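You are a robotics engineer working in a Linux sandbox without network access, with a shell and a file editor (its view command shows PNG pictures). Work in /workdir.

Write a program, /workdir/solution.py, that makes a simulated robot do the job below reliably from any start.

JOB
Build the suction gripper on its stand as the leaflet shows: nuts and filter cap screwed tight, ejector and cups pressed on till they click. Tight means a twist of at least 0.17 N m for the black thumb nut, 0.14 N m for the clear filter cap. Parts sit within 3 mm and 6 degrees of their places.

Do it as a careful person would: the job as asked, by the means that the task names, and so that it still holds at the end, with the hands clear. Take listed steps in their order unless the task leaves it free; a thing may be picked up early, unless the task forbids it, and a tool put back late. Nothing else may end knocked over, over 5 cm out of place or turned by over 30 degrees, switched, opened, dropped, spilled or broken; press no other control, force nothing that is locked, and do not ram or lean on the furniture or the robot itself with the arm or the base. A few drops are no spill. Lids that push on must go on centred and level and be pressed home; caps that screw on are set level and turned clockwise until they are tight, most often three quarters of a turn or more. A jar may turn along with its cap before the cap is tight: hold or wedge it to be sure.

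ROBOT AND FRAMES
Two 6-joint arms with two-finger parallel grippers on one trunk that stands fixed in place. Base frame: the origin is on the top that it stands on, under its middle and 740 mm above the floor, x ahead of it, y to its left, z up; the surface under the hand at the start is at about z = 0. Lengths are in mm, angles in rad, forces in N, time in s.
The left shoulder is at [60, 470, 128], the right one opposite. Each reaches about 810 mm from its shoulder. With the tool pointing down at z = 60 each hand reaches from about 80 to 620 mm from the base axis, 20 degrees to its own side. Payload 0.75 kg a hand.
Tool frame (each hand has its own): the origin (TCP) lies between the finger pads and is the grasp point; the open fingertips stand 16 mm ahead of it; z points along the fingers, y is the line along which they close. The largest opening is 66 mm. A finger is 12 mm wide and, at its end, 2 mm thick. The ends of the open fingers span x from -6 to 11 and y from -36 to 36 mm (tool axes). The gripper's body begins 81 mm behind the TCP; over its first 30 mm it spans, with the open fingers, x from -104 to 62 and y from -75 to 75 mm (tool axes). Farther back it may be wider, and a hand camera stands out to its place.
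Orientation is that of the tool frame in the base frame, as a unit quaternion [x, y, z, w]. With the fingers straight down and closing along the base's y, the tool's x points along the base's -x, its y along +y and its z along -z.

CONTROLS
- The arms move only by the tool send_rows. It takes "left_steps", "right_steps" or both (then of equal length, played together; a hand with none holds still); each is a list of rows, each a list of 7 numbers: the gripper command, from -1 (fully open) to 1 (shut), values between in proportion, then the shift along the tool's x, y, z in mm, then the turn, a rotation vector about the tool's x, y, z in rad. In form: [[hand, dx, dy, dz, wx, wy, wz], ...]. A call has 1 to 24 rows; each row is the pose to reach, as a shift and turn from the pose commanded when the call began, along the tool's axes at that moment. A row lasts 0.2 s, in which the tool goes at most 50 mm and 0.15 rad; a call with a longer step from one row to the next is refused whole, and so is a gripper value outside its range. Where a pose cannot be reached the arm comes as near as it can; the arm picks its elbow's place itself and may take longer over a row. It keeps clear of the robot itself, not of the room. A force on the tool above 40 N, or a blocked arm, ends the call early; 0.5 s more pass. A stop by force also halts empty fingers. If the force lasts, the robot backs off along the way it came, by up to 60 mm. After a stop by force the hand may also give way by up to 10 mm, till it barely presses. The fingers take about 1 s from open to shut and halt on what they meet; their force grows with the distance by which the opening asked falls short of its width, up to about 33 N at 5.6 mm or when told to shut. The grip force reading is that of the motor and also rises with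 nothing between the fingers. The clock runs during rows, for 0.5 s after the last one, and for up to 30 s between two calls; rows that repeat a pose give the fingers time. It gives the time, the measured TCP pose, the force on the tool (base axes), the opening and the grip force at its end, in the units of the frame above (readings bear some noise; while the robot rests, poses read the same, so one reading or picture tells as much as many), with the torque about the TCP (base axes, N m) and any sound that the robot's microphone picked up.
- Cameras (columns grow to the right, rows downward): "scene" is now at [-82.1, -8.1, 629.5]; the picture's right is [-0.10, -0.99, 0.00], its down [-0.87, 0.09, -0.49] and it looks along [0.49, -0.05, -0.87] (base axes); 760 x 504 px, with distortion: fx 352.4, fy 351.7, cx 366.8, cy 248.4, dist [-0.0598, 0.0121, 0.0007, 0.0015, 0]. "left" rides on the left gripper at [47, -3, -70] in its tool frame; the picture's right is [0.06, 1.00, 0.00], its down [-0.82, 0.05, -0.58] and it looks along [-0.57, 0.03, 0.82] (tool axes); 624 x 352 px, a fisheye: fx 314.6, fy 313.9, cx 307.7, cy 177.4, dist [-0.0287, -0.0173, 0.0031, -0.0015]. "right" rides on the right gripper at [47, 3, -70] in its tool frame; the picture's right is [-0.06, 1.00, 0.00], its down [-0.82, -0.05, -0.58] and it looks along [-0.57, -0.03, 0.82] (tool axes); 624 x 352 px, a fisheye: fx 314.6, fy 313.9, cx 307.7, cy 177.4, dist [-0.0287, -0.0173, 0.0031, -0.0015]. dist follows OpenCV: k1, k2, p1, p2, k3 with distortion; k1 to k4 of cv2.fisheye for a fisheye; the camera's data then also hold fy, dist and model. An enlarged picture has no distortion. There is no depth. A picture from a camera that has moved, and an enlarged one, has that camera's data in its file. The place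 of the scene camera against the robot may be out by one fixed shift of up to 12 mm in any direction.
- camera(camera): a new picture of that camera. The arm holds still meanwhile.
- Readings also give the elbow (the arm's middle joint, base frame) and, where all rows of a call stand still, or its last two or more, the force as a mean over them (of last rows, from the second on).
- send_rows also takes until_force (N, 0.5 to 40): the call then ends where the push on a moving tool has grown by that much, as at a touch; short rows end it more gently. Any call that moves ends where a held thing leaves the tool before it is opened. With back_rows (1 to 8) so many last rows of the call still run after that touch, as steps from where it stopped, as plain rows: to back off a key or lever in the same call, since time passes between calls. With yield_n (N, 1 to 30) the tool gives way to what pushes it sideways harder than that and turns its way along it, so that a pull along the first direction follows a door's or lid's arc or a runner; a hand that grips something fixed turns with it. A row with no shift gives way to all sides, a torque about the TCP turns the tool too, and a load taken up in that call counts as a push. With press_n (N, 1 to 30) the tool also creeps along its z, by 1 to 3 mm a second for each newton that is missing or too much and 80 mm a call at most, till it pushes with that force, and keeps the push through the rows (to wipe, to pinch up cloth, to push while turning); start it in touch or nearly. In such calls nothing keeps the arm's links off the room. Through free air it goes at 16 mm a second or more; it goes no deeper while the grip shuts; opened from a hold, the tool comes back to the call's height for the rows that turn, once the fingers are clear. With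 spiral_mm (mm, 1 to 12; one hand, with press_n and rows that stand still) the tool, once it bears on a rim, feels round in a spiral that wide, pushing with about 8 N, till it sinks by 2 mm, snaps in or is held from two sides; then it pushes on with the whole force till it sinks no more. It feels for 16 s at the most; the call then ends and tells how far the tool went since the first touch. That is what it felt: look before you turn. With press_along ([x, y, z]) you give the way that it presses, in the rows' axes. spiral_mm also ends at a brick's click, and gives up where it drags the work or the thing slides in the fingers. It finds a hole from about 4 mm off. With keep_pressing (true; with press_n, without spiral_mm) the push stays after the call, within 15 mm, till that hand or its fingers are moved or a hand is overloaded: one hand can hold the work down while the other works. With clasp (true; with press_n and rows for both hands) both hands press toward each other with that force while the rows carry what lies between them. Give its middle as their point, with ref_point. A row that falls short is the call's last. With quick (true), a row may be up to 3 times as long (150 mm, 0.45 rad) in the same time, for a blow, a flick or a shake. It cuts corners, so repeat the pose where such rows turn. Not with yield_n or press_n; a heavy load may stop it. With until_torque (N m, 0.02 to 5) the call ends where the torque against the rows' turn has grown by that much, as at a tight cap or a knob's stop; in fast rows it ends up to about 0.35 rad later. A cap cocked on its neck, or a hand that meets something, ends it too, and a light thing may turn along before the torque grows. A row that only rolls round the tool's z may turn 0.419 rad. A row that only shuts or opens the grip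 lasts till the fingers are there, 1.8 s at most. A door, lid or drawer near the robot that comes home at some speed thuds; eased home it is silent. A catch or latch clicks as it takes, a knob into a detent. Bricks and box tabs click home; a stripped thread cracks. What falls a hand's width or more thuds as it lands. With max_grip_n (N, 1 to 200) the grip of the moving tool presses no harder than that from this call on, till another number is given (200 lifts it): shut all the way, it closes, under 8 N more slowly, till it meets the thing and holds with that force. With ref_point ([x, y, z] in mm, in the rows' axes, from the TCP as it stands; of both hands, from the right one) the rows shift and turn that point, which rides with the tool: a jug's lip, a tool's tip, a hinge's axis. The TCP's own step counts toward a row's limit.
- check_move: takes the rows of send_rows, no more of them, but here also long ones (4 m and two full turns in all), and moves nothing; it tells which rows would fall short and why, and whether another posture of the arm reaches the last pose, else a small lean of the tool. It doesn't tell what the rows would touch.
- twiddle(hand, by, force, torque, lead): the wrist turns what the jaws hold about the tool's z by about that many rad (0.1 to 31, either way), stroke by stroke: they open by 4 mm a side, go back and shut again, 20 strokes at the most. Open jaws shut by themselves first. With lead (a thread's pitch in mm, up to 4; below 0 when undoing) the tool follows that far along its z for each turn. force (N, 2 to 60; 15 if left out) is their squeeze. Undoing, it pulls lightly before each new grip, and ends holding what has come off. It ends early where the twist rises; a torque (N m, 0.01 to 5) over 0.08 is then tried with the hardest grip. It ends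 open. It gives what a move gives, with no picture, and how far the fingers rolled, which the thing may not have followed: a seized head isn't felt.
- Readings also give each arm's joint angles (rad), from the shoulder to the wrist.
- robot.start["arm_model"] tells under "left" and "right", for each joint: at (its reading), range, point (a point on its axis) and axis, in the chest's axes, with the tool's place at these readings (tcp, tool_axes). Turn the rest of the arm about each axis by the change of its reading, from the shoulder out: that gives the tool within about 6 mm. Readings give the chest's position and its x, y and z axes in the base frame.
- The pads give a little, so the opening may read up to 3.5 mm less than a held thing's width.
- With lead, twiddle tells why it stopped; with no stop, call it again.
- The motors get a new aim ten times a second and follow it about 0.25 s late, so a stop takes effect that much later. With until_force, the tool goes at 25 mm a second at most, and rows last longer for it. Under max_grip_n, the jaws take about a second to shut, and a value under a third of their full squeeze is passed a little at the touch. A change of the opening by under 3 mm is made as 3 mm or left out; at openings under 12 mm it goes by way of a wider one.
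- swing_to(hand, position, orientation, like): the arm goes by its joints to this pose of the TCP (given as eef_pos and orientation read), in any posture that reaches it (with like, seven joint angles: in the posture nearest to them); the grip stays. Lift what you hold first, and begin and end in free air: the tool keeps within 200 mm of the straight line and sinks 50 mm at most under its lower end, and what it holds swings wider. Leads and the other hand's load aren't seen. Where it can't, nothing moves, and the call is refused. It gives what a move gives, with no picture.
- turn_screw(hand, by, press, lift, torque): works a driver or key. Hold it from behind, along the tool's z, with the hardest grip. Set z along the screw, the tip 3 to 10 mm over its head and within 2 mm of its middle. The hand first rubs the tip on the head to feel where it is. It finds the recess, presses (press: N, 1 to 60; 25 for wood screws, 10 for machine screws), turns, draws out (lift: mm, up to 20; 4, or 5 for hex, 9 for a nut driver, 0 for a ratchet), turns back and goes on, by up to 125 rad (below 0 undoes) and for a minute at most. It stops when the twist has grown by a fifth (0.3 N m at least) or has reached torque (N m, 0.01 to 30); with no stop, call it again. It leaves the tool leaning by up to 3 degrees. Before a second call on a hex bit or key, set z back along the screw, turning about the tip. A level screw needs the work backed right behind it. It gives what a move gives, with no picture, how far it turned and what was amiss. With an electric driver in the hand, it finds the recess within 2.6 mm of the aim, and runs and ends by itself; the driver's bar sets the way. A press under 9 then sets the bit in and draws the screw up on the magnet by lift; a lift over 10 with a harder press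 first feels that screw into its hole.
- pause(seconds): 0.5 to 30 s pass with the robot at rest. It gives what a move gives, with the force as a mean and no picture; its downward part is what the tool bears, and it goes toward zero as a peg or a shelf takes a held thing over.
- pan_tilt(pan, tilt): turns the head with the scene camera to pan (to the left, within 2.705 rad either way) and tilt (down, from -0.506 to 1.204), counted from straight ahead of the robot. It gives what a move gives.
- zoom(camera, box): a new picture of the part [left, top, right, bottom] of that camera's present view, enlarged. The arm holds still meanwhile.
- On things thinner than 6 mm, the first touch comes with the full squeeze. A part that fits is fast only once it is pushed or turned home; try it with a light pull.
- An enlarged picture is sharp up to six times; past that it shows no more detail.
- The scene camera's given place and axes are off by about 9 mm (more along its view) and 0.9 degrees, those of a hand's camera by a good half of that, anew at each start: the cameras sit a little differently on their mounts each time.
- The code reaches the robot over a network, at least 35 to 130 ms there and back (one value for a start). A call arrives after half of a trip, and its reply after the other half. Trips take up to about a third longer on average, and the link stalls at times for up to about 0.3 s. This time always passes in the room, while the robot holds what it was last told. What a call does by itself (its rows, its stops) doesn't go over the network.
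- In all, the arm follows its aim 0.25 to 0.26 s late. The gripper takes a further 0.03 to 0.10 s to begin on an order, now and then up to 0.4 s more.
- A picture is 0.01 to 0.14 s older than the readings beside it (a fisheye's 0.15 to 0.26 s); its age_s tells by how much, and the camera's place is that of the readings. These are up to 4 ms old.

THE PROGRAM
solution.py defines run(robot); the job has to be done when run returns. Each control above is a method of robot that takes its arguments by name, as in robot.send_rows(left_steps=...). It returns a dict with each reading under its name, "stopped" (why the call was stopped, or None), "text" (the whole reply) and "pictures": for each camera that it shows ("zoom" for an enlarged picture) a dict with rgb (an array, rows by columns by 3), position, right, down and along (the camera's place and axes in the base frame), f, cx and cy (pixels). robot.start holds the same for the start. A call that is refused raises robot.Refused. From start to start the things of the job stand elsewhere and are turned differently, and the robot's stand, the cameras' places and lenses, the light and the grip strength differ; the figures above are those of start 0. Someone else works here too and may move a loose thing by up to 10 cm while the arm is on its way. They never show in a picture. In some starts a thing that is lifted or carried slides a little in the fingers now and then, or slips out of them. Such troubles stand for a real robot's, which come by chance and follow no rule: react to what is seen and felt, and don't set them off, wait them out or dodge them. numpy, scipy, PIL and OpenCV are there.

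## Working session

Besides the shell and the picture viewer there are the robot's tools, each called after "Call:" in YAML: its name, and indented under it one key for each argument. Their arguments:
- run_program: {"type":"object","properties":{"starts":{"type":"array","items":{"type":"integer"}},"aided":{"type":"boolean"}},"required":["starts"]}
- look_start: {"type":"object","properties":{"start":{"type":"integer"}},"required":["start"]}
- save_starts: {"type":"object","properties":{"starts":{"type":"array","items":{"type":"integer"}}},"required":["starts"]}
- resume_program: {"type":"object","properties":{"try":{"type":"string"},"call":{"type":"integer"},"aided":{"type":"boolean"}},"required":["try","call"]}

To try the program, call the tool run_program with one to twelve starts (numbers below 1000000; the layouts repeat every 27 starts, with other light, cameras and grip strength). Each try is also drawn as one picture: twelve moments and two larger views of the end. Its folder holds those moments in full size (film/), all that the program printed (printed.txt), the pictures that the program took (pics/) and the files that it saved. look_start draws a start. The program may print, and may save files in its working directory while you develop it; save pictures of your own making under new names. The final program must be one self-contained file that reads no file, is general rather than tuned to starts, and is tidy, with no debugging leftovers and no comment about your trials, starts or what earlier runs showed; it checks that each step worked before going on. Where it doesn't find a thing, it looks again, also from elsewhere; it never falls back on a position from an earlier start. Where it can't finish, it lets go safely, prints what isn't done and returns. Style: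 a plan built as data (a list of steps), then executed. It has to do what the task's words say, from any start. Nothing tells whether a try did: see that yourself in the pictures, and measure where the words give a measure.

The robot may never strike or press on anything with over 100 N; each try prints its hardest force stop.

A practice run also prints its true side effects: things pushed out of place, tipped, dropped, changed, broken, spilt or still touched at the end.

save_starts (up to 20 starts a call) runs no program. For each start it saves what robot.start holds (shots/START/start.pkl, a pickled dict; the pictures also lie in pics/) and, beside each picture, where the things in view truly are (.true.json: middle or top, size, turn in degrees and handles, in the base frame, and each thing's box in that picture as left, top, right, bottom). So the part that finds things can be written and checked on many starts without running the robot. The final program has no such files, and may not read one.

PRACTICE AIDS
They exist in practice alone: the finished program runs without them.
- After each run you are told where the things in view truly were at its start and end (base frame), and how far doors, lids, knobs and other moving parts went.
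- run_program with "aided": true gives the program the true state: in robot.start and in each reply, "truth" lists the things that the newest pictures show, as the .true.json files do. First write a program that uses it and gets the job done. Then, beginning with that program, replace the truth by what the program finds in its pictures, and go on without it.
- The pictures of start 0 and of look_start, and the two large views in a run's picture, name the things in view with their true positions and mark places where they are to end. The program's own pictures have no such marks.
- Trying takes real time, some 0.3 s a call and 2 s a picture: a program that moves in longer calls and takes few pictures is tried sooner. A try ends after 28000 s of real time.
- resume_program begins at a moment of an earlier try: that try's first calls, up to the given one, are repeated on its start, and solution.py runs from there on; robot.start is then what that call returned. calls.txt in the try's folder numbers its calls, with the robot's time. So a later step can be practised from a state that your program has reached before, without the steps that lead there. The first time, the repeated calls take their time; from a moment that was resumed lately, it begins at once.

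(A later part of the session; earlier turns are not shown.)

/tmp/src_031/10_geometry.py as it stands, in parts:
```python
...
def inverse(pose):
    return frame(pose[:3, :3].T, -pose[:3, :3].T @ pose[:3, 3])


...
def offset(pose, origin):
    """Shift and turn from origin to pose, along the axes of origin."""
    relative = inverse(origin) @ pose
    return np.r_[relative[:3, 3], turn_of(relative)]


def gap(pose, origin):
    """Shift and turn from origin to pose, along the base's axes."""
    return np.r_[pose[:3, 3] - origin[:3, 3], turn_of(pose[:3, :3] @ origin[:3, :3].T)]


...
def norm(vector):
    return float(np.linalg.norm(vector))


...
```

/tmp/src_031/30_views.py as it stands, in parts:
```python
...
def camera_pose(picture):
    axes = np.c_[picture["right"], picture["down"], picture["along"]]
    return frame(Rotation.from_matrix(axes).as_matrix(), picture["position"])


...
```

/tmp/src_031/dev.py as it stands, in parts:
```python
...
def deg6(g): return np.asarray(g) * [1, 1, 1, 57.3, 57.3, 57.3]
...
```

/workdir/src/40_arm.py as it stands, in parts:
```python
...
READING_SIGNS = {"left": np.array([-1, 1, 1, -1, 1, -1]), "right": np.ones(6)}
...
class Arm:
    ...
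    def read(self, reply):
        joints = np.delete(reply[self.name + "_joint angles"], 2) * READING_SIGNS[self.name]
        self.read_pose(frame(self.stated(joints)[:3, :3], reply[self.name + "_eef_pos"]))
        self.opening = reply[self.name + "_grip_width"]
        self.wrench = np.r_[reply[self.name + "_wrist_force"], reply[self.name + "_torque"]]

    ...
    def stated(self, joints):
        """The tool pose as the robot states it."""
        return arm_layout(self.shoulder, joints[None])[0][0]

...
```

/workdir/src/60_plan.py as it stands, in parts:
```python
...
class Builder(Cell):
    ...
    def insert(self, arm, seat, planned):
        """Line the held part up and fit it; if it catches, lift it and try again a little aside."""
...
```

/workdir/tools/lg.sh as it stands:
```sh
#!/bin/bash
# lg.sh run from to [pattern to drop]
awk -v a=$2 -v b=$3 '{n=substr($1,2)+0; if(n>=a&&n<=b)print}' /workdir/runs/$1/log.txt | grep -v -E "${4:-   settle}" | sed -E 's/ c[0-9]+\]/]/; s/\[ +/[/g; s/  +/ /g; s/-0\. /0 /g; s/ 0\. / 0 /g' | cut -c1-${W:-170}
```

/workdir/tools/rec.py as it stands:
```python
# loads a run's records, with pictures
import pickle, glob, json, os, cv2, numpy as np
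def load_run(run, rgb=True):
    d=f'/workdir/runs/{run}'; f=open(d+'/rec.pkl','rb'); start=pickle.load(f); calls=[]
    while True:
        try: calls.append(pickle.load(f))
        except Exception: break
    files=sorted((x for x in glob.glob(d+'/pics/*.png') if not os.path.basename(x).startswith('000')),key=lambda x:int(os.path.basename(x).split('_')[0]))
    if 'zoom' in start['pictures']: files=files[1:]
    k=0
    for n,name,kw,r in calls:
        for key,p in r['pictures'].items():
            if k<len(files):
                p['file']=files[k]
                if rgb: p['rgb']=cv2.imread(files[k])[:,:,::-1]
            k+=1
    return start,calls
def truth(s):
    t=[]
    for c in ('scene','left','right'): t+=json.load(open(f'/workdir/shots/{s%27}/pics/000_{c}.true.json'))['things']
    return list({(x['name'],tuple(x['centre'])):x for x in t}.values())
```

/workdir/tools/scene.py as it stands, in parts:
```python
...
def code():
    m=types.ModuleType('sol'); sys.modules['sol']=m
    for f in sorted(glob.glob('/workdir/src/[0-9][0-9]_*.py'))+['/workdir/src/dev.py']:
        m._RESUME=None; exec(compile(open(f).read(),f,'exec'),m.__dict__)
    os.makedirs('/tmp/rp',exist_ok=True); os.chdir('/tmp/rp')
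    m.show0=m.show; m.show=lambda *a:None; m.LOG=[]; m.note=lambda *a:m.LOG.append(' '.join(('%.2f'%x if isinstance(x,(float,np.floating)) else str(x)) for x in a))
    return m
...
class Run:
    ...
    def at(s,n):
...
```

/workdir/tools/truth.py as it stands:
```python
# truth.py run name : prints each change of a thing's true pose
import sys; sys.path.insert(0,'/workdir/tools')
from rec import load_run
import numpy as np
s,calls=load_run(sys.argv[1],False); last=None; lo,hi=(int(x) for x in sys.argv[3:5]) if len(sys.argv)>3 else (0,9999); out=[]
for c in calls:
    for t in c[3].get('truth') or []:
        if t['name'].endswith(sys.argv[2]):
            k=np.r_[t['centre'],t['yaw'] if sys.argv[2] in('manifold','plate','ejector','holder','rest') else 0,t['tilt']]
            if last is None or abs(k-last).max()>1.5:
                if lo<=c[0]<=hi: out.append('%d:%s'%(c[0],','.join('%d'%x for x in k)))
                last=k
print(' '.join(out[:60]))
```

```bash
cd /workdir; W=150 tools/lg.sh 035_start64 832 920 "   settle|localise|  move|lower" | head -50; python3 tools/truth.py 035_start64 manifold 700 1000 | cut -c1-200; echo; grep -n "STEP 12" runs/035_start65/log.txt | head -2
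```

```text
[832 1487s] STEP 19 press on cup 4
[832 1487s] plan right cup 9.33 [318. -254. 10.] [160. 70. 10.] w 27 tilts [15, 2]
[835 1496s] refind cup [0.56] [0.7 -0.5 -0.4 0.4 0 -0.1] TRUE+0.9,-0.2,-0.1/t88~87
[838 1500s] refind cup [0.69] [-0.3 0.3 -0.1 0.3 0 0.1] TRUE+1.3,-0.4,+0.0/t88~87
[839 1503s] at grip [-0.4 -0.8 -1. 0 0.2 -0.2]
[840 1505s] shut 21.60 [-0.9 -2.4 -2.4 -0.3 0.4 -0.1]
[841 1505s] refind cup [0.33, 0.54] [6.9 0.5 -17.9 0.2 0 -0.8] TRUE-5.4,-1.1,+17.8/t88~87
[846 1516s] follow cup 0.84 [89.1 89.1 89.1] 20.40
[854 1527s] refind cup [0.6] [-4.7 -9. 1.5 0.3 0.2 0.5] TRUE+1.7,-1.5,-2.0/t88~87
[854 1527s] plan left cup 2.95 [147. 71. 12.] final w 21 tilts [43, 45]
[858 1541s] refind cup [0.61] [-0.7 -2.2 -0.7 -0.3 -0.3 -0.4] TRUE+2.4,+0.8,-1.3/t88~88
[861 1546s] refind cup [0.76] [-0.4 -0.2 -0.3 0.1 0.1 0.3] TRUE+2.8,+1.0,-1.0/t88~87
[862 1548s] at grip [-1.6 0.4 -0.3 0.2 0.2 -0.4]
[863 1550s] shut 16.40 [-1.5 -0.1 -0.3 0.1 -0.1 -0.4]
[864 1550s] refind cup [0.43, 0.43, 0.45] [-0.8 -0.6 0.4 -0.1 -0.2 0.5] TRUE+3.2,+1.5,-1.4/t88~88
[867 1559s] follow cup 0.95 [102.8] [-0.2 -0.2 0 0.1 0.4 0 ] 15.20
[867 1559s] line up [-1. -0.6 35.7 1.4 0.6 0 ] TRUE-0.2,-0.1,-0.1/t4~1
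[871 1567s] refind cup [0.63] [-0.4 1.3 0 1.3 0.8 0 ] TRUE+0.9,-1.2,-0.7/t1~1
[871 1567s] line up [-1.4 -1.4 20.3 1. 0.7 0 ] TRUE+0.2,-0.3,-0.7/t1~1
[875 1574s] follow cup 0.98 [98.1] 20.00
[875 1574s] line up [-1.5 -0.3 13.3 0 0.2 0 ] TRUE-0.7,-0.7,-0.7/t0~0
[879 1582s] follow cup 1.00 [101.] 20.00
[879 1582s] line up [-0.7 -0.9 15.8 -0.1 -0.1 0 ] TRUE-0.3,-1.1,-0.2/t0~0
[883 1590s] follow cup 0.99 [98.1] 20.00
[883 1590s] line up [-0.5 -1.1 13.4 0.2 0.1 0 ] TRUE-0.6,-0.8,-0.8/t0~0
[889 1598s] follow cup 0.98 [98.1] 20.00
[889 1598s] seen cup [-0.7 -2.2 9.5 -0.2 0.2 0 ] TRUE-0.4,-0.8,+0.1/t0~0
[892 1603s] press 8 [2.2 -1.3 11.1] [0.2 -0.1 -0.1 0 0.3 0.2] 19.20 
[893 1605s] press 12 [-1.4 -0.3 11.2] [0.2 0 0 0 -0.1 0 ] 19.20 
[894 1607s] press 16 [-0.1 0 14. ] [0 -0.1 -0.1 0.2 0.1 0.2] 19.20 
[895 1609s] press 20 [0.4 0.2 21.2] [0. -0.1 -0.1 0 0 0 ] 19.20 
[896 1611s] press 24 [1.2 -1. 24.2] [0 0 0 0 -0.1 0.2] 19.20 
[897 1613s] press 28 [-3.1 2.2 25.7] [0 -0.2 -0.1 0.4 0.1 0.5] 19.20 
[898 1615s] press 32 [-2.9 -0.8 19.8] [-9.5 0.7 -20. 2.9 0.9 -1.5] 16.00 
[899 1617s] press 0 [1.5 -1.1 1. ] [-0.3 0.2 0.3 -0.4 -0.1 -0.1] 16.00 
[900 1617s] refind cup [0.14, 0.58] [4.7 0.8 14.3 5.6 -29. -1.6] TRUE+0.3,-1.3,+0.2/t29~28
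[900 1617s] seen cup [0.5 1.3 5. 8.3 -27.7 0 ] TRUE-0.3,-1.4,+0.2/t29~28
[902 1620s] follow cup 1.05 [105.] 16.00
[902 1620s] line up [0.2 1.8 25.5 7.9 -28.3 0 ] TRUE-0.9,-2.0,-0.1/t30~29
[906 1627s] follow cup 1.00 [101.9] 16.00
[906 1627s] line up [-0.7 -2.4 18. 0.2 -0.2 0 ] TRUE-0.4,-1.5,-0.4/t1~0
[909 1633s] follow cup 0.98 [98.8] 16.00
[909 1633s] line up [-0.7 -2.4 13.2 -0.1 -0.1 0 ] TRUE+0.7,-1.6,-0.6/t1~0
[913 1640s] follow cup 1.00 [98.8] 16.00
[913 1640s] line up [1.1 -1.8 14.6 -0.1 -0.1 0 ] TRUE-0.2,-1.2,+0.0/t1~0
750:295,28,56,-90,3 752:295,28,51,-90,0 954:295,28,93,-90,2 956:312,32,114,-90,1 957:310,32,101,-90,2 960:309,33,94,-90,2 961:309,33,90,-90,2 962:310,32,83,-90,2 963:310,32,81,-90,2 964:309,31,76,-90,

496:[454 806s c45] STEP 12 put on the filter
512:[474 830s c46] STEP 12 put on the filter
```

```bash
cd /workdir; W=150 tools/lg.sh 035_start64 861 958 "localise|  move" | tail -72 | head -75;  W=150 tools/lg.sh 035_start64 735 756 "localise|  move|settle"
```

```text
[893 1605s] press 12 [-1.4 -0.3 11.2] [0.2 0 0 0 -0.1 0 ] 19.20 
[894 1607s] press 16 [-0.1 0 14. ] [0 -0.1 -0.1 0.2 0.1 0.2] 19.20 
[895 1609s] press 20 [0.4 0.2 21.2] [0. -0.1 -0.1 0 0 0 ] 19.20 
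[896 1611s] press 24 [1.2 -1. 24.2] [0 0 0 0 -0.1 0.2] 19.20 
[897 1613s] press 28 [-3.1 2.2 25.7] [0 -0.2 -0.1 0.4 0.1 0.5] 19.20 
[898 1615s] press 32 [-2.9 -0.8 19.8] [-9.5 0.7 -20. 2.9 0.9 -1.5] 16.00 
[899 1617s] press 0 [1.5 -1.1 1. ] [-0.3 0.2 0.3 -0.4 -0.1 -0.1] 16.00 
[900 1617s] refind cup [0.14, 0.58] [4.7 0.8 14.3 5.6 -29. -1.6] TRUE+0.3,-1.3,+0.2/t29~28
[900 1617s] seen cup [0.5 1.3 5. 8.3 -27.7 0 ] TRUE-0.3,-1.4,+0.2/t29~28
[902 1620s] follow cup 1.05 [105.] 16.00
[902 1620s] line up [0.2 1.8 25.5 7.9 -28.3 0 ] TRUE-0.9,-2.0,-0.1/t30~29
[903 1623s] settle [4.3 1.6 14.1 -1.5 -1.1 0.5]
[904 1625s] settle [1.9 0 5.4 -0.4 -0.7 0.1]
[905 1627s] settle [-0.3 0 2.8 -0.1 -0.4 0.2]
[906 1627s] follow cup 1.00 [101.9] 16.00
[906 1627s] line up [-0.7 -2.4 18. 0.2 -0.2 0 ] TRUE-0.4,-1.5,-0.4/t1~0
[907 1630s] settle [0.7 0.9 1.3 -0.1 0.1 0 ]
[908 1633s] settle [0 -0.8 -1.3 0 0 -0.1]
[909 1633s] follow cup 0.98 [98.8] 16.00
[909 1633s] line up [-0.7 -2.4 13.2 -0.1 -0.1 0 ] TRUE+0.7,-1.6,-0.6/t1~0
[910 1635s] settle [0.2 3.6 -1.6 -0.1 0.2 0 ]
[911 1638s] settle [-0.3 1.4 1.8 0.2 0.2 -0.1]
[912 1640s] settle [1. -0.3 0.2 -0.1 -0.3 0 ]
[913 1640s] follow cup 1.00 [98.8] 16.00
[913 1640s] line up [1.1 -1.8 14.6 -0.1 -0.1 0 ] TRUE-0.2,-1.2,+0.0/t1~0
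[914 1643s] settle [0.5 1.6 0.7 0.1 0.1 0 ]
[915 1645s] settle [0.7 1.2 -1.2 0.1 0.1 0.2]
[916 1648s] settle [-1.6 -1. 0.2 0 0.2 0 ]
[917 1649s] lower 4.50 [-0.3 0.6 -2.9 -0.2 -0.1 0 ] [1.4 0.5 1.6]
[918 1650s] lower 9.00 [-0.3 1. -5.2 -0.6 0 -0.1] [1. 2.1 5.2]
[919 1652s] lower 13.50 [-0.3 0.9 -5.1 -1. 0.1 -0.2] [1.7 0.7 9.8]
[921 1653s] follow cup 0.90 [89.6] 16.00
[921 1653s] seen cup [-2.8 -2.1 9.1 -1.5 0.5 0 ] TRUE+0.6,-1.3,+0.4/t1~1
[923 1655s] refind cup [0.47] [0.1 0 -0.1 0.2 -0.4 0 ] TRUE+0.8,-1.4,+0.3/t0~0
[923 1655s] line up [-3.2 1.8 16.3 -0.4 0.3 0 ] TRUE+0.1,-1.5,+0.3/t0~0
[924 1658s] settle [1.3 -0.5 12.4 -0.9 -0.8 0 ]
[925 1660s] settle [1.7 0 8.6 -0.7 -0.4 0.1]
[926 1662s] settle [-0.6 0.6 1.8 0 -0.4 0.2]
[927 1662s] follow cup 1.02 [100.7] 16.00
[927 1662s] line up [-0.7 -0.9 16.5 -0.1 -0.4 0 ] TRUE-0.2,-1.8,+0.1/t0~0
[928 1665s] settle [0. 1.6 2.7 0 0 0 ]
[929 1667s] settle [0. 0.8 -2.2 0 0. -0.4]
[930 1670s] settle [1.7 0.6 0.8 -0.4 0.2 0.1]
[931 1670s] follow cup 1.00 [100.7] 16.00
[931 1670s] line up [0.9 -1.2 15. -0.7 -0.6 0 ] TRUE+0.1,-1.6,+0.6/t0~0
[932 1673s] settle [-2. 1.3 -3.5 0.5 0.4 0.1]
[933 1675s] settle [0.5 0.1 0.1 -0.1 -0.3 0.1]
[934 1675s] follow cup 1.01 [100.7] 16.00
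[934 1675s] line up [0 -1.8 14.8 -0.1 -0.2 0 ] TRUE+1.0,-0.9,-0.2/t1~0
[935 1678s] settle [-0.3 0.8 1.7 0 -0.2 -0.1]
[936 1680s] settle [0.4 1.4 -1.1 0.1 0 0.2]
[937 1683s] settle [0 0.8 -1.3 0.2 0.2 -0.1]
[938 1684s] lower 4.50 [0. -0.1 -3.5 0.1 -0.1 0.1] [2.5 -1. 2.8]
[939 1685s] lower 9.00 [0. -0.2 -3.5 -0.4 -0.1 -0.1] [1.4 0.6 5.3]
[941 1686s] follow cup 0.94 [95.1] 16.00
[941 1686s] seen cup [-0.1 -1.8 9. -0.4 1.2 0 ] TRUE-0.2,-1.3,+0.6/t1~1
[944 1691s] press 8 [-4.5 3.5 5.1] [0.3 -0.3 -0.3 0.3 -0.1 0.2] 16.00 
[945 1693s] press 12 [-1.6 1.8 11.4] [0 -0.3 -0.2 0.2 -0.2 -0.4] 16.00 
[946 1695s] press 16 [1. -1.5 17.6] [-0.9 0 -0.1 -0.2 0.1 -0.1] 16.00 
[947 1697s] press 20 [2. -0.3 20.6] [-0.2 -0.2 0 0.1 -0.1 0 ] 16.00 
[948 1699s] press 24 [0.1 -0.6 22.7] [0.1 -0.1 -0.2 0.6 0 0.2] 16.00 
[949 1701s] press 28 [-0.8 -0.5 28.5] [0 -0.2 -0.2 0.5 0.2 0.1] 16.00 
[950 1703s] press 32 [0.8 -0.3 30.2] [-1.5 -1.1 -2.2 0.4 -0.3 0.1] 16.00 
[951 1705s] press 36 [1.6 -1.7 18.6] [-0.3 3.8 -28.3 3. -0.3 -0.3] 6.40 
[952 1707s] press 0 [0.7 0.9 -3.6] [0.1 0.9 0.2 -3.4 -0.2 -0.6] 5.60 
[953 1707s] refind cup [0.01, -0.04, -0.04] [0. 0 0. 0 0. 0.] TRUE+2.0,+3.0,+25.8/t21~1
[953 1707s] seen cup [-2.5 0.5 -22.2 1.2 0.2 0 ] TRUE+1.4,+3.8,+25.8/t21~1
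[955 1710s] follow cup 0.69 [70. 155.] [-11.7 -2.5 -8.3 0.3 -2.5 -0.1] 5.60
[955 1710s] line up [-13.9 -4.7 12. 1.9 -3. 0 ] TRUE-18.4,+1.8,+30.6/t3~3
[956 1713s] settle [3. 1.6 17.4 -1. -1.3 0.6]
[957 1715s] settle [1.1 1.1 5.2 -0.5 -0.5 0 ]
[958 1718s] settle [1. 1.1 4. -0.3 -0.2 0.2]
[737 1324s] follow cup 1.00 [99.9] 19.60
[737 1324s] line up [0.2 -2.1 14.7 0 -0.2 0 ] TRUE+0.7,-0.8,-0.1/t0~0
[741 1332s] follow cup 0.98 [99.9] 19.60
[741 1332s] line up [-1. -1.4 12.3 -0.1 0.3 0 ] TRUE+0.8,-0.6,+0.3/t0~0
[744 1338s] lower 4.50 [-0.3 -0.3 -4.4 0.1 0 0.1] [0.4 0.5 0.9]
[745 1339s] lower 9.00 [-0.4 0.2 -5.9 0.1 0.1 -0.1] [0.7 1.3 3.8]
[746 1340s] lower 13.50 [-0.8 0.2 -8. 0.2 0.3 0.1] [-1. 3.5 7.5]
[747 1342s] lower 18.00 [-0.9 -0.1 -8.7 -0.1 0.4 -0.1] [-2.2 3.2 9.7]
[749 1343s] follow cup 0.44 [85.6 85.6 85.6] [1.6 1.3 0.4 4. -4.9 -0.2] 20.00
[749 1343s] seen cup [-0.2 -0.2 4.7 3.8 -4.7 0 ] TRUE+1.2,-0.8,+1.0/t7~5
[751 1345s] follow cup 0.75 [91.3] [-0.4 -0.5 -0.2 -1.5 1.6 -0.2] 20.00
[751 1345s] line up [0.6 0 6.1 1.3 -2.3 0 ] TRUE-1.2,-1.7,+7.6/t5~2
[755 1353s] follow cup 0.96 [97.] 20.00
[755 1353s] line up [-2.4 -3.4 24.9 1.3 -1. 0 ] TRUE+0.5,-0.3,-0.3/t2~1
```

```bash
cd /workdir; W=150 tools/lg.sh 035_start65 454 650 "localise|  move|settle|survey|STEP|TEXT" | head -60
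```

```text
[454 806s] plan right filter 0.70 [474. -376. 11.] final w 14 tilts [0, 0]
[457 816s] refind filter [0.72] [0.4 -0.5 -0.2 0.1 -0.3 0 ] TRUE+0.2,+0.9,+0.2/t0~0
[459 818s] refind filter [0.8] [0.3 -0.4 -0.3 0.6 -0.6 0 ] TRUE-0.1,+1.2,+0.5/t0~1
[460 820s] at grip [0.5 0 -0.4 0 0.5 0 ]
[461 822s] shut 12.80 [0.2 0.1 -2.1 0.2 0.3 0.1]
[462 822s] refind filter [0.58] [0.1 0.2 -0.2 0.1 0 0 ] TRUE-0.0,+0.5,+0.6/t0~1
[463 824s] STOPPED send_rows stopped in row 8 (right hand): the held thing left the tool; the commanded pose is now the measured one
[463 824s] TROUBLE the filter slipped out of the fingers 
[474 830s] plan right filter 1.23 [284. -75. 67.] final w 14 tilts [12, 7]
[476 836s] refind filter [0.53] [4.8 0.5 -0.3 0.5 -0.6 0.2] TRUE+197.0,-285.4,-59.6/t90~19
[479 841s] refind filter [0.45, 0.46] [-4.2 1.3 0.8 -2.1 1.5 -0.9] TRUE+201.2,-286.7,-60.3/t90~19
[481 844s] refind filter [0.47] [-0.5 0.8 0.5 -1.9 -1. -0.5] TRUE+201.7,-287.5,-60.8/t90~20
[482 846s] at grip [0.6 0.7 -0.6 0.3 0.4 -0.1]
[483 848s] shut 0.00 [-0.2 0.7 -2.2 -0.2 -0.2 -0.2]
[484 849s] TROUBLE the fingers didn't close on the filter as they should 
[495 856s] plan right filter 2.32 [286. -75. 64.] final w 14 tilts [10, 15]
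[498 865s] refind filter [0.43, 0.43] [10.3 -1.7 -0.4 3.8 -0.7 1.6] TRUE+189.6,-283.8,-56.5/t90~23
[498 865s] plan right filter 3.77 [296. -76. 64.] final w 14 tilts [30, 7]
[500 869s] refind filter [0.48] [0.4 0.5 0.1 7.8 1.7 3.3] TRUE+189.2,-284.3,-56.6/t90~23
[503 874s] refind filter [0.36, 0.35] [-2.2 -1.1 -0.2 0.5 -1. 0.1] TRUE+191.4,-283.2,-56.4/t90~24
[507 883s] refind filter [0.39, 0.39] [-0.5 -0.5 -0.4 -4.5 -0.4 -2. ] TRUE+191.8,-282.7,-56.0/t90~23
[509 886s] refind filter [0.45, 0.38] [-1.6 -1.2 0.3 4.4 3.3 2.1] TRUE+193.4,-281.6,-56.3/t90~21
[513 896s] at grip [1. 0.1 0.1 -0.3 0 -0.3]
[514 898s] shut 5.80 [4.1 5.3 2.3 0.8 -1. 0.8]
[515 900s] TROUBLE the fingers didn't close on the filter as they should 
[527 910s] plan right filter 3.63 [290. -74. 64.] final w 14 tilts [16, 15]
[529 916s] refind filter [0.52] [1.8 1.9 -0.1 1.2 -2.2 1.2] TRUE+193.8,-287.8,-57.1/t90~31
[533 923s] refind filter [0.51] [-1.8 4.4 0 1.9 -1.9 1.5] TRUE+195.6,-292.2,-57.1/t90~33
[537 931s] refind filter [0.51] [0.8 1. -0.8 -0.4 -1.7 0.1] TRUE+194.8,-293.2,-56.3/t90~34
[539 933s] refind filter [0.48] [0.8 -0.2 -1.2 -1. -1.6 -0.4] TRUE+194.0,-293.0,-55.1/t90~36
[540 936s] at grip [0.2 0.9 3.2 -0.3 0.2 0.1]
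[541 937s] shut 5.80 [-1.8 -0.4 2.5 -0.5 0 0.1]
[542 938s] TROUBLE the fingers didn't close on the filter as they should 
[553 945s] plan right filter 1.49 [284. -75. 67.] final w 14 tilts [6, 22]
[556 955s] refind filter [0.4, 0.42] [14.1 -0.3 -0.2 11.2 -0.1 3.7] TRUE+187.5,-284.7,-59.9/t90~19
[556 955s] rival 0.48 [3.1 1.4 8.5] 0.28 TRUE+184.4,-286.1,-68.5/t90~3
[556 955s] plan right filter 0.97 [302. -74. 75.] final w 14 tilts [4, 7]
[558 958s] refind filter [0.5] [4. -0.8 0.1 0.7 -0.4 0 ] TRUE+180.3,-285.3,-68.6/t90~3
[562 965s] refind filter [0.34, 0.32] [0. 0 0. 0 0. 0.] TRUE+180.3,-285.3,-68.6/t90~3
[562 965s] TROUBLE the filter isn't where it was 
[574 976s] plan right filter 1.40 [282. -75. 71.] final w 14 tilts [13, 30]
[577 985s] refind filter [0.14, 0.37] [19.3 0.4 0.7 3.7 0.2 1.2] TRUE+184.7,-285.8,-64.9/t90~18
[577 985s] plan right filter 1.65 [301. -74. 72.] final w 14 tilts [7, 22]
[579 989s] refind filter [0.4, 0.45] [1.5 -2.2 1.2 11.5 3.6 3.8] TRUE+183.1,-283.5,-66.1/t90~19
[579 989s] plan right filter 1.91 [303. -77. 73.] final w 14 tilts [12, 7]
[581 996s] refind filter [0.41, 0.41] [-11.6 -2.4 -0.3 -0.9 0.3 -0.2] TRUE+194.7,-281.1,-65.7/t90~18
[581 996s] plan right filter 1.24 [291. -79. 73.] final w 14 tilts [11, 7]
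[583 999s] refind filter [0.55] [-3.3 -2.8 -0.4 2.4 0.4 0.7] TRUE+198.0,-278.3,-65.4/t90~19
[585 1002s] refind filter [0.48] [0.7 -1.1 -0.7 -2.6 -2.5 -1.3] TRUE+197.3,-277.2,-64.6/t90~19
[586 1004s] at grip [-1.2 0.4 -0.8 0.3 0.1 0.1]
[587 1006s] shut 0.00 [-1.5 0.5 -1.1 0.2 0 0.1]
[588 1007s] TROUBLE the fingers didn't close on the filter as they should 
[599 1014s] plan right filter 1.49 [285. -75. 67.] final w 14 tilts [7, 22]
[602 1023s] refind filter [0.33, 0.42] [14.6 -0.4 0.1 -3.2 1.9 -1.1] TRUE+186.6,-284.6,-59.8/t90~16
[602 1023s] plan right filter 1.65 [299. -75. 67.] final w 14 tilts [13, 30]
[604 1026s] refind filter [0.34, 0.37] [0. 0 0. 0 0. 0.] TRUE+186.6,-284.6,-59.8/t90~16
[604 1026s] TROUBLE the filter isn't where it was 
[615 1034s] plan right filter 3.76 [290. -74. 65.] final w 14 tilts [9, 37]
[618 1043s] refind filter [0.35, 0.34] [7.7 -3.1 -0.3 4.7 -0.1 2.4] TRUE+188.1,-282.8,-57.4/t90~27
[618 1043s] rival 0.45 [4.2 -1.6 5.6] 0.48 TRUE+183.9,-281.3,-63.0/t90~0
```

```bash
cd /workdir; python3 tools/st.py cup '031*' '033*' '035*' | cut -c1-200; cat tools/rr.py; python3 tools/rr.py 035_start64 905 916 left | cut -c1-220
```

```text
031_start27 632 h6 SNAP24 =-1 t2 | 672 h6 SNAP24 =0 t2 | 713 h6t3 SNAP20 =-0 t4 | 789 h7 SNAP24 =-1 t2
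031_start29 563 h6t4 SNAP28 =-1 t3 | 601 h7 SNAP16 =-0 t0 | 631 h7 SNAP20 =-1 t1 | 663 h6 SNAP20 =-0 t1
031_start30 783 h6 SNAP20 =0 t0 | 818 h6 SNAP20 =1 t2 | 863 h6 SNAP24 =-1 t2 | 897 h6 SNAP16 =0 t3
031_start31 599 h7 SNAP20 =-0 t1 | 633 h6t6 h6 SNAP20 =1 t3 | 681 h6 SNAP24 =-1 t2 | 715 FORCE h7 SNAP20 =0 t3
031_start33 663 h6 SNAP24 =-1 t3 | 699 h7t5 h7t4 SNAP20 =-1 t4 | 754 h6 SNAP20 =-0 t1 | 811 h8 SNAP20 =1 t3
031_start34 
031_start35 
031_start36 666 h10 SNAP24 =1 t2 | 696 h6 SNAP20 =-0 t3 | 729 h6t6 h6t9 h8 SNAP20 =-0 t1 | 796 h6 SNAP20 =-0 t3
031_start37 638 h7t4 h7t4 h7t5 h6 SNAP24 =-1 t2 | 706 h6 SNAP20 =-1 t1 | 741 h7 SNAP20 =1 t1 | 775 h7t3 SNAP16 =-0 t4
031_start38 810 h5 SNAP24 =-1 t2 | 847 h6 SNAP20 =-0 t2 | 908 h7t3 SNAP24 =-2 t3 | 966 h8t3 SNAP20 =-0 t2
031_start39 757 h6 SNAP16 =0 t2 | 789 h6 SNAP20 =-0 t3 | 825 h6 SNAP20 =-0 t3 | 857 h6 SNAP20 =0 t2
031_start40 
033_start57 900 h6 TROUBLE | 936 h6 SNAP24 | 959 h6 SNAP20 | 995 TROUBLE | 1009 h6t4 SNAP20 | 1039 h5 SNAP20
033_start67 
035_start54 598 h7 SNAP24 | 634 h7t3 SNAP24 | 668 h6 SNAP24 | 723 TROUBLE | 743 h15(17) o1! h12(16)b3 o1! h6(15)b8t12 h17b5t8 o1 o3! h16(13)b18t15 o1 o3 o5 h16(14)b4 FORCE o1 o3 o5 h18(15)b4 FORCE o1 
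035_start55 620 h6 SNAP20 | 652 h6 SNAP20 | 716 h6t4 h6 SNAP20 | 767 h7 SNAP24
035_start56 663 h6 SNAP28 | 699 h6 SNAP24 | 731 h7 SNAP20 | 764 h7 SNAP24
035_start58 574 h7 SNAP24 | 606 h6t3 SNAP24 | 642 h6t4 SNAP20 | 676 h6(8) P h5t37 h-12(-8)b3 h-9(-6) h-10(-7)b3 h-9(-5) h-10(-7) TROUBLE | 840 h-8 h-8 h-8(-5) h-7(-4) P h-29(-26)b7t3 h-6(-2) P h-26(-2
035_start59 635 h7t4 SNAP20 | 665 TROUBLE | 685 h12(15)b8t11 o1! h5(14)b13t14 h-5(11)b6 h-5(13)b3 P h-10(8)b12 h-6(12) P h-8(10)b6 h-6(12) P h-9(9)b9 h9(28) P h-6(12)b4 TROUBLE | 857 h-8 h-9(-10) h-9(
035_start60 588 h5b3 SNAP24 | 625 h6 SNAP20 | 663 h4(7)b5 h6(8)b3 P h-2(2)b3 h4(8) P h6t57 h-15 h-8b7 h-9 TROUBLE | 819 h-6 P h-33b9t3 h-6 P h-31b10t3 h-8 h-6 P h-30b11t3 h-7 h-6 P h-30b7 TROUBLE | 95
035_start61 627 h6t8 h6t10 h9b3 P h-24(-12)b18t7 h-7(14) h-8(14) h-11(2)b3 TROUBLE | 769 h6t4 SNAP24 | 802 h6t5 h6t4 h5 SNAP20 | 865 TROUBLE | 910 TROUBLE | 960 h7 SNAP24 | 1010 h6 SNAP20
035_start62 683 h6t3 SNAP24 | 717 TROUBLE | 742 TROUBLE | 758 TROUBLE | 774 TROUBLE | 790 TROUBLE | 805 h9(16) P h7(14)b3t4 h10(18) o1 o3! h8(16) P h7(13)b3t5 h12(17)b3 o1 o3 o5 h10(15)b5 o1 o3! h7(13
035_start63 594 h7 SNAP20 | 625 h7t3 SNAP24 | 660 h7 SNAP24 | 691 h9 P h6t38 h6 SNAP20
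035_start64 677 h6 SNAP24 | 713 h5t6 h6 SNAP20 | 778 h6t8 h6 SNAP20 | 832 h10 P h5t29 h9b4 h9 P h-22(4)b3 h-8(23) h-6(23) P h-20(13)t6 h-13(18)b6 TROUBLE TROUBLE | 1041 TROUBLE | 1062 TROUBLE | 1102 T
035_start65 
035_start66 643 h6t7 h7t4 SNAP24 | 691 h7 SNAP20 | 722 h7 SNAP20 | 766 h6 SNAP20
import pickle,sys,numpy as np
run,lo,hi=sys.argv[1],int(sys.argv[2]),int(sys.argv[3]); side=sys.argv[4]
f=open(f'/workdir/runs/{run}/rec.pkl','rb'); pickle.load(f)
while True:
    try: n,name,kw,d=pickle.load(f)
    except EOFError: break
    if lo<=n<=hi and name!='zoom':
        st=kw.get(side+'_steps'); 
        print(n,name,len(st) if st else '',np.round(st[-1],2).tolist() if st else '',{k:v for k,v in kw.items() if 'steps' not in k},d['time'],d[side+'_eef_pos'],'w',d[side+'_grip_width'],'gf',d[side+'_grip_force'],'F',d[side+'_wrist_force'],d['stopped'] and d['stopped'][:60],d.get('heard',''))
905 send_rows 9 [1.0, 2.4, -0.21, 1.63, 0.0, -0.0, -0.0] {} 1627.3 [305.9, 38.0, 114.2] w 16.0 gf 31.6 F [1.2, -1.1, 0.4] None 
907 send_rows 9 [1.0, 4.38, -2.04, -0.21, -0.0, -0.0, 0.0] {} 1630.1 [307.1, 39.9, 111.8] w 16.0 gf 32.0 F [0.9, -0.1, 1.2] None 
908 send_rows 9 [1.0, 0.72, 0.47, 0.85, -0.0, 0.0, -0.0] {} 1632.6 [306.4, 38.2, 109.2] w 16.0 gf 31.6 F [0.7, 0.2, 0.9] None 
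910 send_rows 9 [1.0, -0.33, -2.12, -1.5, 0.0, -0.0, -0.0] {} 1635.3 [307.3, 42.5, 108.5] w 16.0 gf 32.2 F [-1.1, 1.5, 1.2] None 
911 send_rows 9 [1.0, -1.41, 2.3, 0.46, -0.0, 0.0, -0.0] {} 1637.8 [306.8, 40.4, 112.0] w 16.0 gf 31.4 F [0.6, -0.5, 0.9] None 
912 send_rows 9 [1.0, 0.82, 0.72, 0.29, -0.0, 0.0, 0.0] {} 1640.2 [308.1, 38.7, 110.5] w 16.0 gf 32.1 F [0.0, -0.6, 1.2] None 
914 send_rows 9 [1.0, 0.49, -2.01, 0.77, 0.0, -0.0, -0.0] {} 1643.0 [307.0, 40.6, 110.9] w 16.0 gf 31.9 F [0.6, -0.5, 0.9] None 
915 send_rows 9 [1.0, 0.24, 0.96, 0.74, -0.0, 0.0, 0.0] {} 1645.4 [307.2, 40.2, 109.0] w 16.0 gf 31.5 F [0.1, 0.6, 0.3] None 
916 send_rows 9 [1.0, -0.76, 0.46, 0.32, 0.0, 0.0, 0.0] {} 1647.8 [304.9, 38.0, 110.5] w 16.0 gf 31.5 F [1.3, -0.3, 1.8] None 
```

```bash
cd /workdir; sed -n 120,180p src/20_solids.py; tools/lg.sh 035_start64 905 916 "zzz"
```

```text
        else:
            corners = np.array([[1, 1, 0], [-1, 1, 0], [-1, -1, 0], [1, -1, 0]]) * np.r_[self.size, 0]
            for a, b in zip(corners, np.roll(corners, -1, 0)):
                yield line_edge(a + self.at, b + self.at, unit(lift - unit(a + b)), step, self.paint)


def circle(radius, z, step):
    angles = np.linspace(0, 2 * np.pi, max(8, int(2 * np.pi * radius / step)), endpoint=False)
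    radial = np.c_[np.cos(angles), np.sin(angles), np.zeros(len(angles))]
    return radial * radius + UP * z, np.c_[-radial[:, 1], radial[:, 0], radial[:, 2]], radial


def line_edge(a, b, out, step, paint):
    count = max(1, int(norm(b - a) / step))
    shares = (np.arange(count)[:, None] + 0.5) / count
    return a + shares * (b - a), np.tile(unit(b - a), (count, 1)), np.tile(out, (count, 1)), np.full(count, paint)


class Shape:
    """A rigid thing made of solids and openings; its rough solids take up room, but their edges aren't sought."""

    def __init__(self, *pieces, rough=(), spacing=2.5):
        self.pieces = pieces
        self.solids = [piece for piece in (*pieces, *rough) if not isinstance(piece, Opening)]
        self.skin = np.vstack([solid.skin(spacing) for solid in self.solids])
        self.dots = np.vstack([solid.skin(2.5 * spacing) for solid in self.solids])
        self.low, self.high = self.skin.min(0), self.skin.max(0)
        self.middle = (self.low + self.high) / 2
        self.radius = float(np.linalg.norm(self.skin - self.middle, axis=1).max())

    def edges(self, eye, step):
        """Points, tangents, outward directions and paints of the edges that face the eye."""
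        found = [edge for piece in self.pieces for edge in piece.edges(eye, step)]
        return [np.concatenate(column) for column in zip(*found)]

    def hides(self, points, eye):
        rays = eye - points
        share = np.clip(((self.middle - points) * rays).sum(1) / (rays ** 2).sum(1), 0, 1)
        near = np.linalg.norm(points + share[:, None] * rays - self.middle, axis=1) < self.radius + 1
        hidden = np.zeros(len(points), bool)
        if near.any():
            hidden[near] = np.any([solid.hides(points[near], rays[near]) for solid in self.solids], 0)
        return hidden


class Body:
    """A shape at a pose."""

    def __init__(self, shape, pose):
        self.shape, self.pose = shape, pose

    @property
    def middle(self):
        return apply(self.pose, self.shape.middle)

    @property
    def skin(self):
        return apply(self.pose, self.shape.skin)
[905 1627s] settle [-0.3 0 2.8 -0.1 -0.4 0.2]
[906 1627s] localise 0.72 mk [-0.2 -1.8 1.4 1.1 0.2 0.2]
[906 1627s] follow cup 1.00 [101.9] 16.00
[906 1627s] line up [-0.7 -2.4 18. 0.2 -0.2 0 ] TRUE-0.4,-1.5,-0.4/t1~0
[907 1630s] settle [0.7 0.9 1.3 -0.1 0.1 0 ]
[908 1633s] settle [0 -0.8 -1.3 0 0 -0.1]
[909 1633s] localise 0.70 mk [-0.8 -1.6 1.7 1. 0.2 0.1]
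[909 1633s] follow cup 0.98 [98.8] 16.00
[909 1633s] line up [-0.7 -2.4 13.2 -0.1 -0.1 0 ] TRUE+0.7,-1.6,-0.6/t1~0
[910 1635s] settle [0.2 3.6 -1.6 -0.1 0.2 0 ]
[911 1638s] settle [-0.3 1.4 1.8 0.2 0.2 -0.1]
[912 1640s] settle [1. -0.3 0.2 -0.1 -0.3 0 ]
[913 1640s] localise 0.75 mk [-0.2 -1.7 1.7 1. 0.3 0.1]
[913 1640s] follow cup 1.00 [98.8] 16.00
[913 1640s] line up [1.1 -1.8 14.6 -0.1 -0.1 0 ] TRUE-0.2,-1.2,+0.0/t1~0
[914 1643s] settle [0.5 1.6 0.7 0.1 0.1 0 ]
[915 1645s] settle [0.7 1.2 -1.2 0.1 0.1 0.2]
[916 1648s] settle [-1.6 -1. 0.2 0 0.2 0 ]
```

```bash
cd /workdir; cat > /tmp/t2.py <<'EOF'
import sys; sys.path.insert(0,'/workdir/tools')
from scene import *
m=code(); R=Run(m,sys.argv[1]); side=sys.argv[4]
b,arm,view=R.at(min(k for k in R.looks if k>=int(sys.argv[2])))
np.set_printoptions(precision=2)
for n in range(int(sys.argv[2]),int(sys.argv[3])):
    _,name,kw,d=R.calls[n]
    if name=='zoom':
        p=d['pictures']['zoom']; T=m.camera_pose(p)@m.inverse(arm.stated_mount); print(n,'zoom',d.get('time'),T[:3,3],d.get(side+'_eef_pos'),p.get('age_s'))
    else: print(n,name,d['time'],d[side+'_eef_pos'],d[side+'_joint angles'])
EOF
python3 /tmp/t2.py 035_start64 903 924 left
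```

```text
903 send_rows 1622.7 [310.5, 39.7, 125.7] [0.714, 0.977, 0.0, 0.81, 1.124, 2.033, -2.002]
904 send_rows 1624.9 [308.1, 38.0, 116.9] [0.721, 0.997, 0.0, 0.805, 1.117, 2.033, -1.997]
905 send_rows 1627.3 [305.9, 38.0, 114.2] [0.723, 0.993, 0.0, 0.824, 1.115, 2.026, -2.002]
906 zoom None [305.64  36.66 114.64] None 0.221
907 send_rows 1630.1 [307.1, 39.9, 111.8] [0.719, 0.995, 0.0, 0.831, 1.115, 2.028, -2.016]
908 send_rows 1632.6 [306.4, 38.2, 109.2] [0.723, 1.002, 0.0, 0.824, 1.114, 2.025, -2.016]
909 zoom None [306.34  36.58 109.54] None 0.208
910 send_rows 1635.3 [307.3, 42.5, 108.5] [0.716, 0.993, 0.0, 0.848, 1.108, 2.026, -2.032]
911 send_rows 1637.8 [306.8, 40.4, 112.0] [0.719, 0.995, 0.0, 0.833, 1.114, 2.032, -2.014]
912 send_rows 1640.2 [308.1, 38.7, 110.5] [0.719, 1.004, 0.0, 0.813, 1.114, 2.03, -2.011]
913 zoom None [307.58  37.26 110.98] None 0.218
914 send_rows 1643.0 [307.0, 40.6, 110.9] [0.719, 0.995, 0.0, 0.834, 1.112, 2.028, -2.018]
915 send_rows 1645.4 [307.2, 40.2, 109.0] [0.719, 0.997, 0.0, 0.836, 1.11, 2.023, -2.021]
916 send_rows 1647.8 [304.9, 38.0, 110.5] [0.724, 0.995, 0.0, 0.836, 1.115, 2.023, -2.019]
917 send_rows 1649.1 [304.6, 38.5, 107.5] [0.724, 0.997, 0.0, 0.841, 1.112, 2.019, -2.03]
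918 send_rows 1650.3 [304.7, 38.9, 105.2] [0.723, 1.002, 0.0, 0.841, 1.112, 2.019, -2.04]
919 send_rows 1651.5 [304.7, 38.8, 105.3] [0.723, 1.002, 0.0, 0.843, 1.114, 2.019, -2.047]
920 send_rows 1652.6 [304.7, 39.1, 105.3] [0.721, 1.002, 0.0, 0.848, 1.119, 2.018, -2.054]
921 zoom None [304.31  37.35 106.03] None 0.222
922 send_rows 1654.9 [303.8, 41.3, 112.8] [0.721, 0.986, 0.0, 0.852, 1.119, 2.032, -2.032]
923 zoom None [303.17  39.74 113.5 ] None 0.213
```

```bash
cd /workdir; cat > /tmp/t3.py <<'EOF'
import sys; sys.path.insert(0,'/workdir/tools')
from scene import *
m=code()
np.set_printoptions(precision=2)
for run in sorted(glob.glob('/workdir/runs/035*')):
    R=Run(m,run.split('/')[-1]); b,arm,view=R.at(max(R.looks))
    for arm in b.arms:
        D={}
        for n,(_,name,kw,d) in R.calls.items():
            if name=='zoom' and kw['camera']==arm.name and R.calls[n-1][1]=='send_rows':
                arm.read(R.calls[n-1][3]); T=m.camera_pose(d['pictures']['zoom'])@m.inverse(arm.stated_mount)
                D.setdefault(kw['box'][0],[]).append(m.deg6(m.offset(T,arm.stated(arm.joints))))
        p=R.start['pictures'][arm.name]
        k=max(D); print(run[-7:],arm.name[0],'c %.1f %.1f'%(p['cx'],p['cy']),np.median(D[k],0),'sd',np.std(D[k],0)[:3], '| wide',np.median(D[min(D)],0)[:3])
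EOF
python3 /tmp/t3.py
```

```text
start54 l c 307.7 177.4 [ 0.06  0.2   0.22 -0.01  0.07 -0.04] sd [0.3  0.34 0.2 ] | wide [-0.24  0.62  0.31]
start54 r c 307.7 177.4 [ 0.6  -0.44 -0.01  0.04  0.08  0.05] sd [0.32 0.32 0.19] | wide [ 0.49 -0.52  0.01]
start55 l c 307.7 177.4 [-0.3   0.27 -0.03 -0.08 -0.02 -0.02] sd [0.41 0.52 0.23] | wide [-0.25  0.76 -0.03]
start55 r c 307.7 177.4 [-0.01  0.35 -0.03 -0.07 -0.04  0.01] sd [0.38 0.38 0.28] | wide [ 0.25 -0.03  0.06]
start56 l c 307.7 177.4 [-0.66  0.26 -0.01  0.25 -0.02 -0.07] sd [0.27 0.29 0.38] | wide [-0.55  0.37  0.1 ]
start56 r c 307.7 177.4 [ 0.74 -0.42 -0.04  0.11  0.05 -0.04] sd [0.34 0.27 0.31] | wide [ 0.66 -0.58  0.01]
start58 l c 307.7 177.4 [ 0.18  0.14  0.14  0.04 -0.04 -0.05] sd [0.36 0.27 0.21] | wide [0.41 0.17 0.22]
start58 r c 307.7 177.4 [-0.16 -0.47  0.05  0.01 -0.02  0.  ] sd [0.22 0.28 0.27] | wide [-0.3  -0.51  0.14]
start59 l c 307.7 177.4 [-0.14 -0.29  0.04  0.01  0.    0.05] sd [0.33 0.46 0.25] | wide [-0.12 -0.27  0.1 ]
start59 r c 307.7 177.4 [-0.25  0.45  0.13  0.02  0.02 -0.16] sd [0.36 0.31 0.29] | wide [-0.22  0.26  0.26]
start60 l c 307.7 177.4 [ 0.11  0.03 -0.15 -0.06  0.01 -0.06] sd [0.28 0.26 0.23] | wide [-0.34 -0.15 -0.1 ]
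start60 r c 307.7 177.4 [ 0.16 -0.02 -0.19  0.07  0.08 -0.03] sd [0.35 0.31 0.2 ] | wide [-0.15  0.04 -0.16]
start61 l c 307.7 177.4 [ 0.06 -0.77 -0.32  0.1  -0.04 -0.01] sd [0.53 0.48 0.27] | wide [ 0.07 -0.87 -0.27]
start61 r c 307.7 177.4 [-0.34 -0.24  0.03  0.06 -0.05 -0.09] sd [0.53 0.34 0.29] | wide [-0.25 -0.08  0.09]
start62 l c 307.7 177.4 [-0.32  0.19 -0.05 -0.   -0.06 -0.07] sd [0.48 0.43 0.25] | wide [-0.53  0.22 -0.02]
start62 r c 307.7 177.4 [ 0.01  0.04 -0.18  0.09 -0.13  0.01] sd [0.31 0.35 0.29] | wide [ 0.08  0.11 -0.17]
start63 l c 307.7 177.4 [-1.12  0.19 -0.02 -0.05  0.02 -0.  ] sd [0.43 0.47 0.18] | wide [-0.78 -0.12  0.07]
start63 r c 307.7 177.4 [ 0.42  0.58 -0.02 -0.03  0.02 -0.03] sd [0.39 0.36 0.23] | wide [0.48 0.35 0.08]
start64 l c 307.7 177.4 [-0.25  0.88  0.17 -0.03 -0.02  0.06] sd [0.52 0.5  0.33] | wide [-0.2   1.13  0.1 ]
start64 r c 307.7 177.4 [ 0.49  0.07  0.01 -0.02  0.04  0.01] sd [0.42 0.39 0.24] | wide [0.74 0.02 0.04]
start65 l c 307.7 177.4 [-0.36 -0.67  0.11 -0.02 -0.08 -0.02] sd [0.41 0.36 0.22] | wide [-0.19 -0.58  0.44]
start65 r c 307.7 177.4 [-0.38  0.08 -0.   -0.04 -0.   -0.04] sd [0.39 0.43 0.28] | wide [-0.33  0.22  0.17]
start66 l c 307.7 177.4 [-0.26 -0.44  0.01 -0.02  0.11  0.02] sd [0.44 0.42 0.22] | wide [-0.07 -0.3   0.02]
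start66 r c 307.7 177.4 [-0.24  0.16 -0.05 -0.03 -0.02  0.01] sd [0.48 0.28 0.31] | wide [-0.13  0.11 -0.05]
```

```bash
cd /workdir; cat > /tmp/t3.py <<'EOF'
import sys; sys.path.insert(0,'/workdir/tools')
from scene import *
m=code()
np.set_printoptions(precision=2)
E=[];F=[];G=[]
for run in sorted(glob.glob('/workdir/runs/035*')):
    R=Run(m,run.split('/')[-1]); b,arm,view=R.at(max(R.looks))
    for arm in b.arms:
        last=None
        for n,(_,name,kw,d) in R.calls.items():
            if name=='zoom' and kw['camera']==arm.name and R.calls[n-1][1]=='send_rows':
                r=R.calls[n-1][3]; arm.read(r); T=m.camera_pose(d['pictures']['zoom'])@m.inverse(arm.stated_mount); S=arm.stated(arm.joints)
                j=np.delete(r[arm.name+'_joint angles'],2)*m.READING_SIGNS[arm.name]; J=arm.stated(j)
                g=m.deg6(m.gap(T,S)); G.append(np.r_[g[:3],m.gap(J,S)[:3],m.gap(T,J)[:3]])
                if last is not None and m.norm(m.gap(S,last[0])*[1,1,1,200,200,200])<70: (F if last[2] else E).append(g-last[1])
                last=S,g,kw['box'][0]<100
for X in (E,F):
    X=np.array(X); print(len(X),X.mean(0),X.std(0),np.percentile(np.linalg.norm(X[:,:3],axis=1),[50,90,99,100]))
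G=np.array(G); print('cam-eef, fk-eef, cam-fk',G.std(0))
EOF
python3 /tmp/t3.py
```

```text
1733 [ 0.01  0.    0.04 -0.   -0.   -0.  ] [0.24 0.25 0.35 0.09 0.07 0.09] [0.39 0.69 1.36 2.94]
356 [-0.01  0.03  0.04  0.01 -0.    0.  ] [0.25 0.25 0.36 0.09 0.07 0.08] [0.4  0.71 1.27 2.33]
cam-eef, fk-eef, cam-fk [0.52 0.54 0.3  0.29 0.26 0.34 0.57 0.59 0.43]
```

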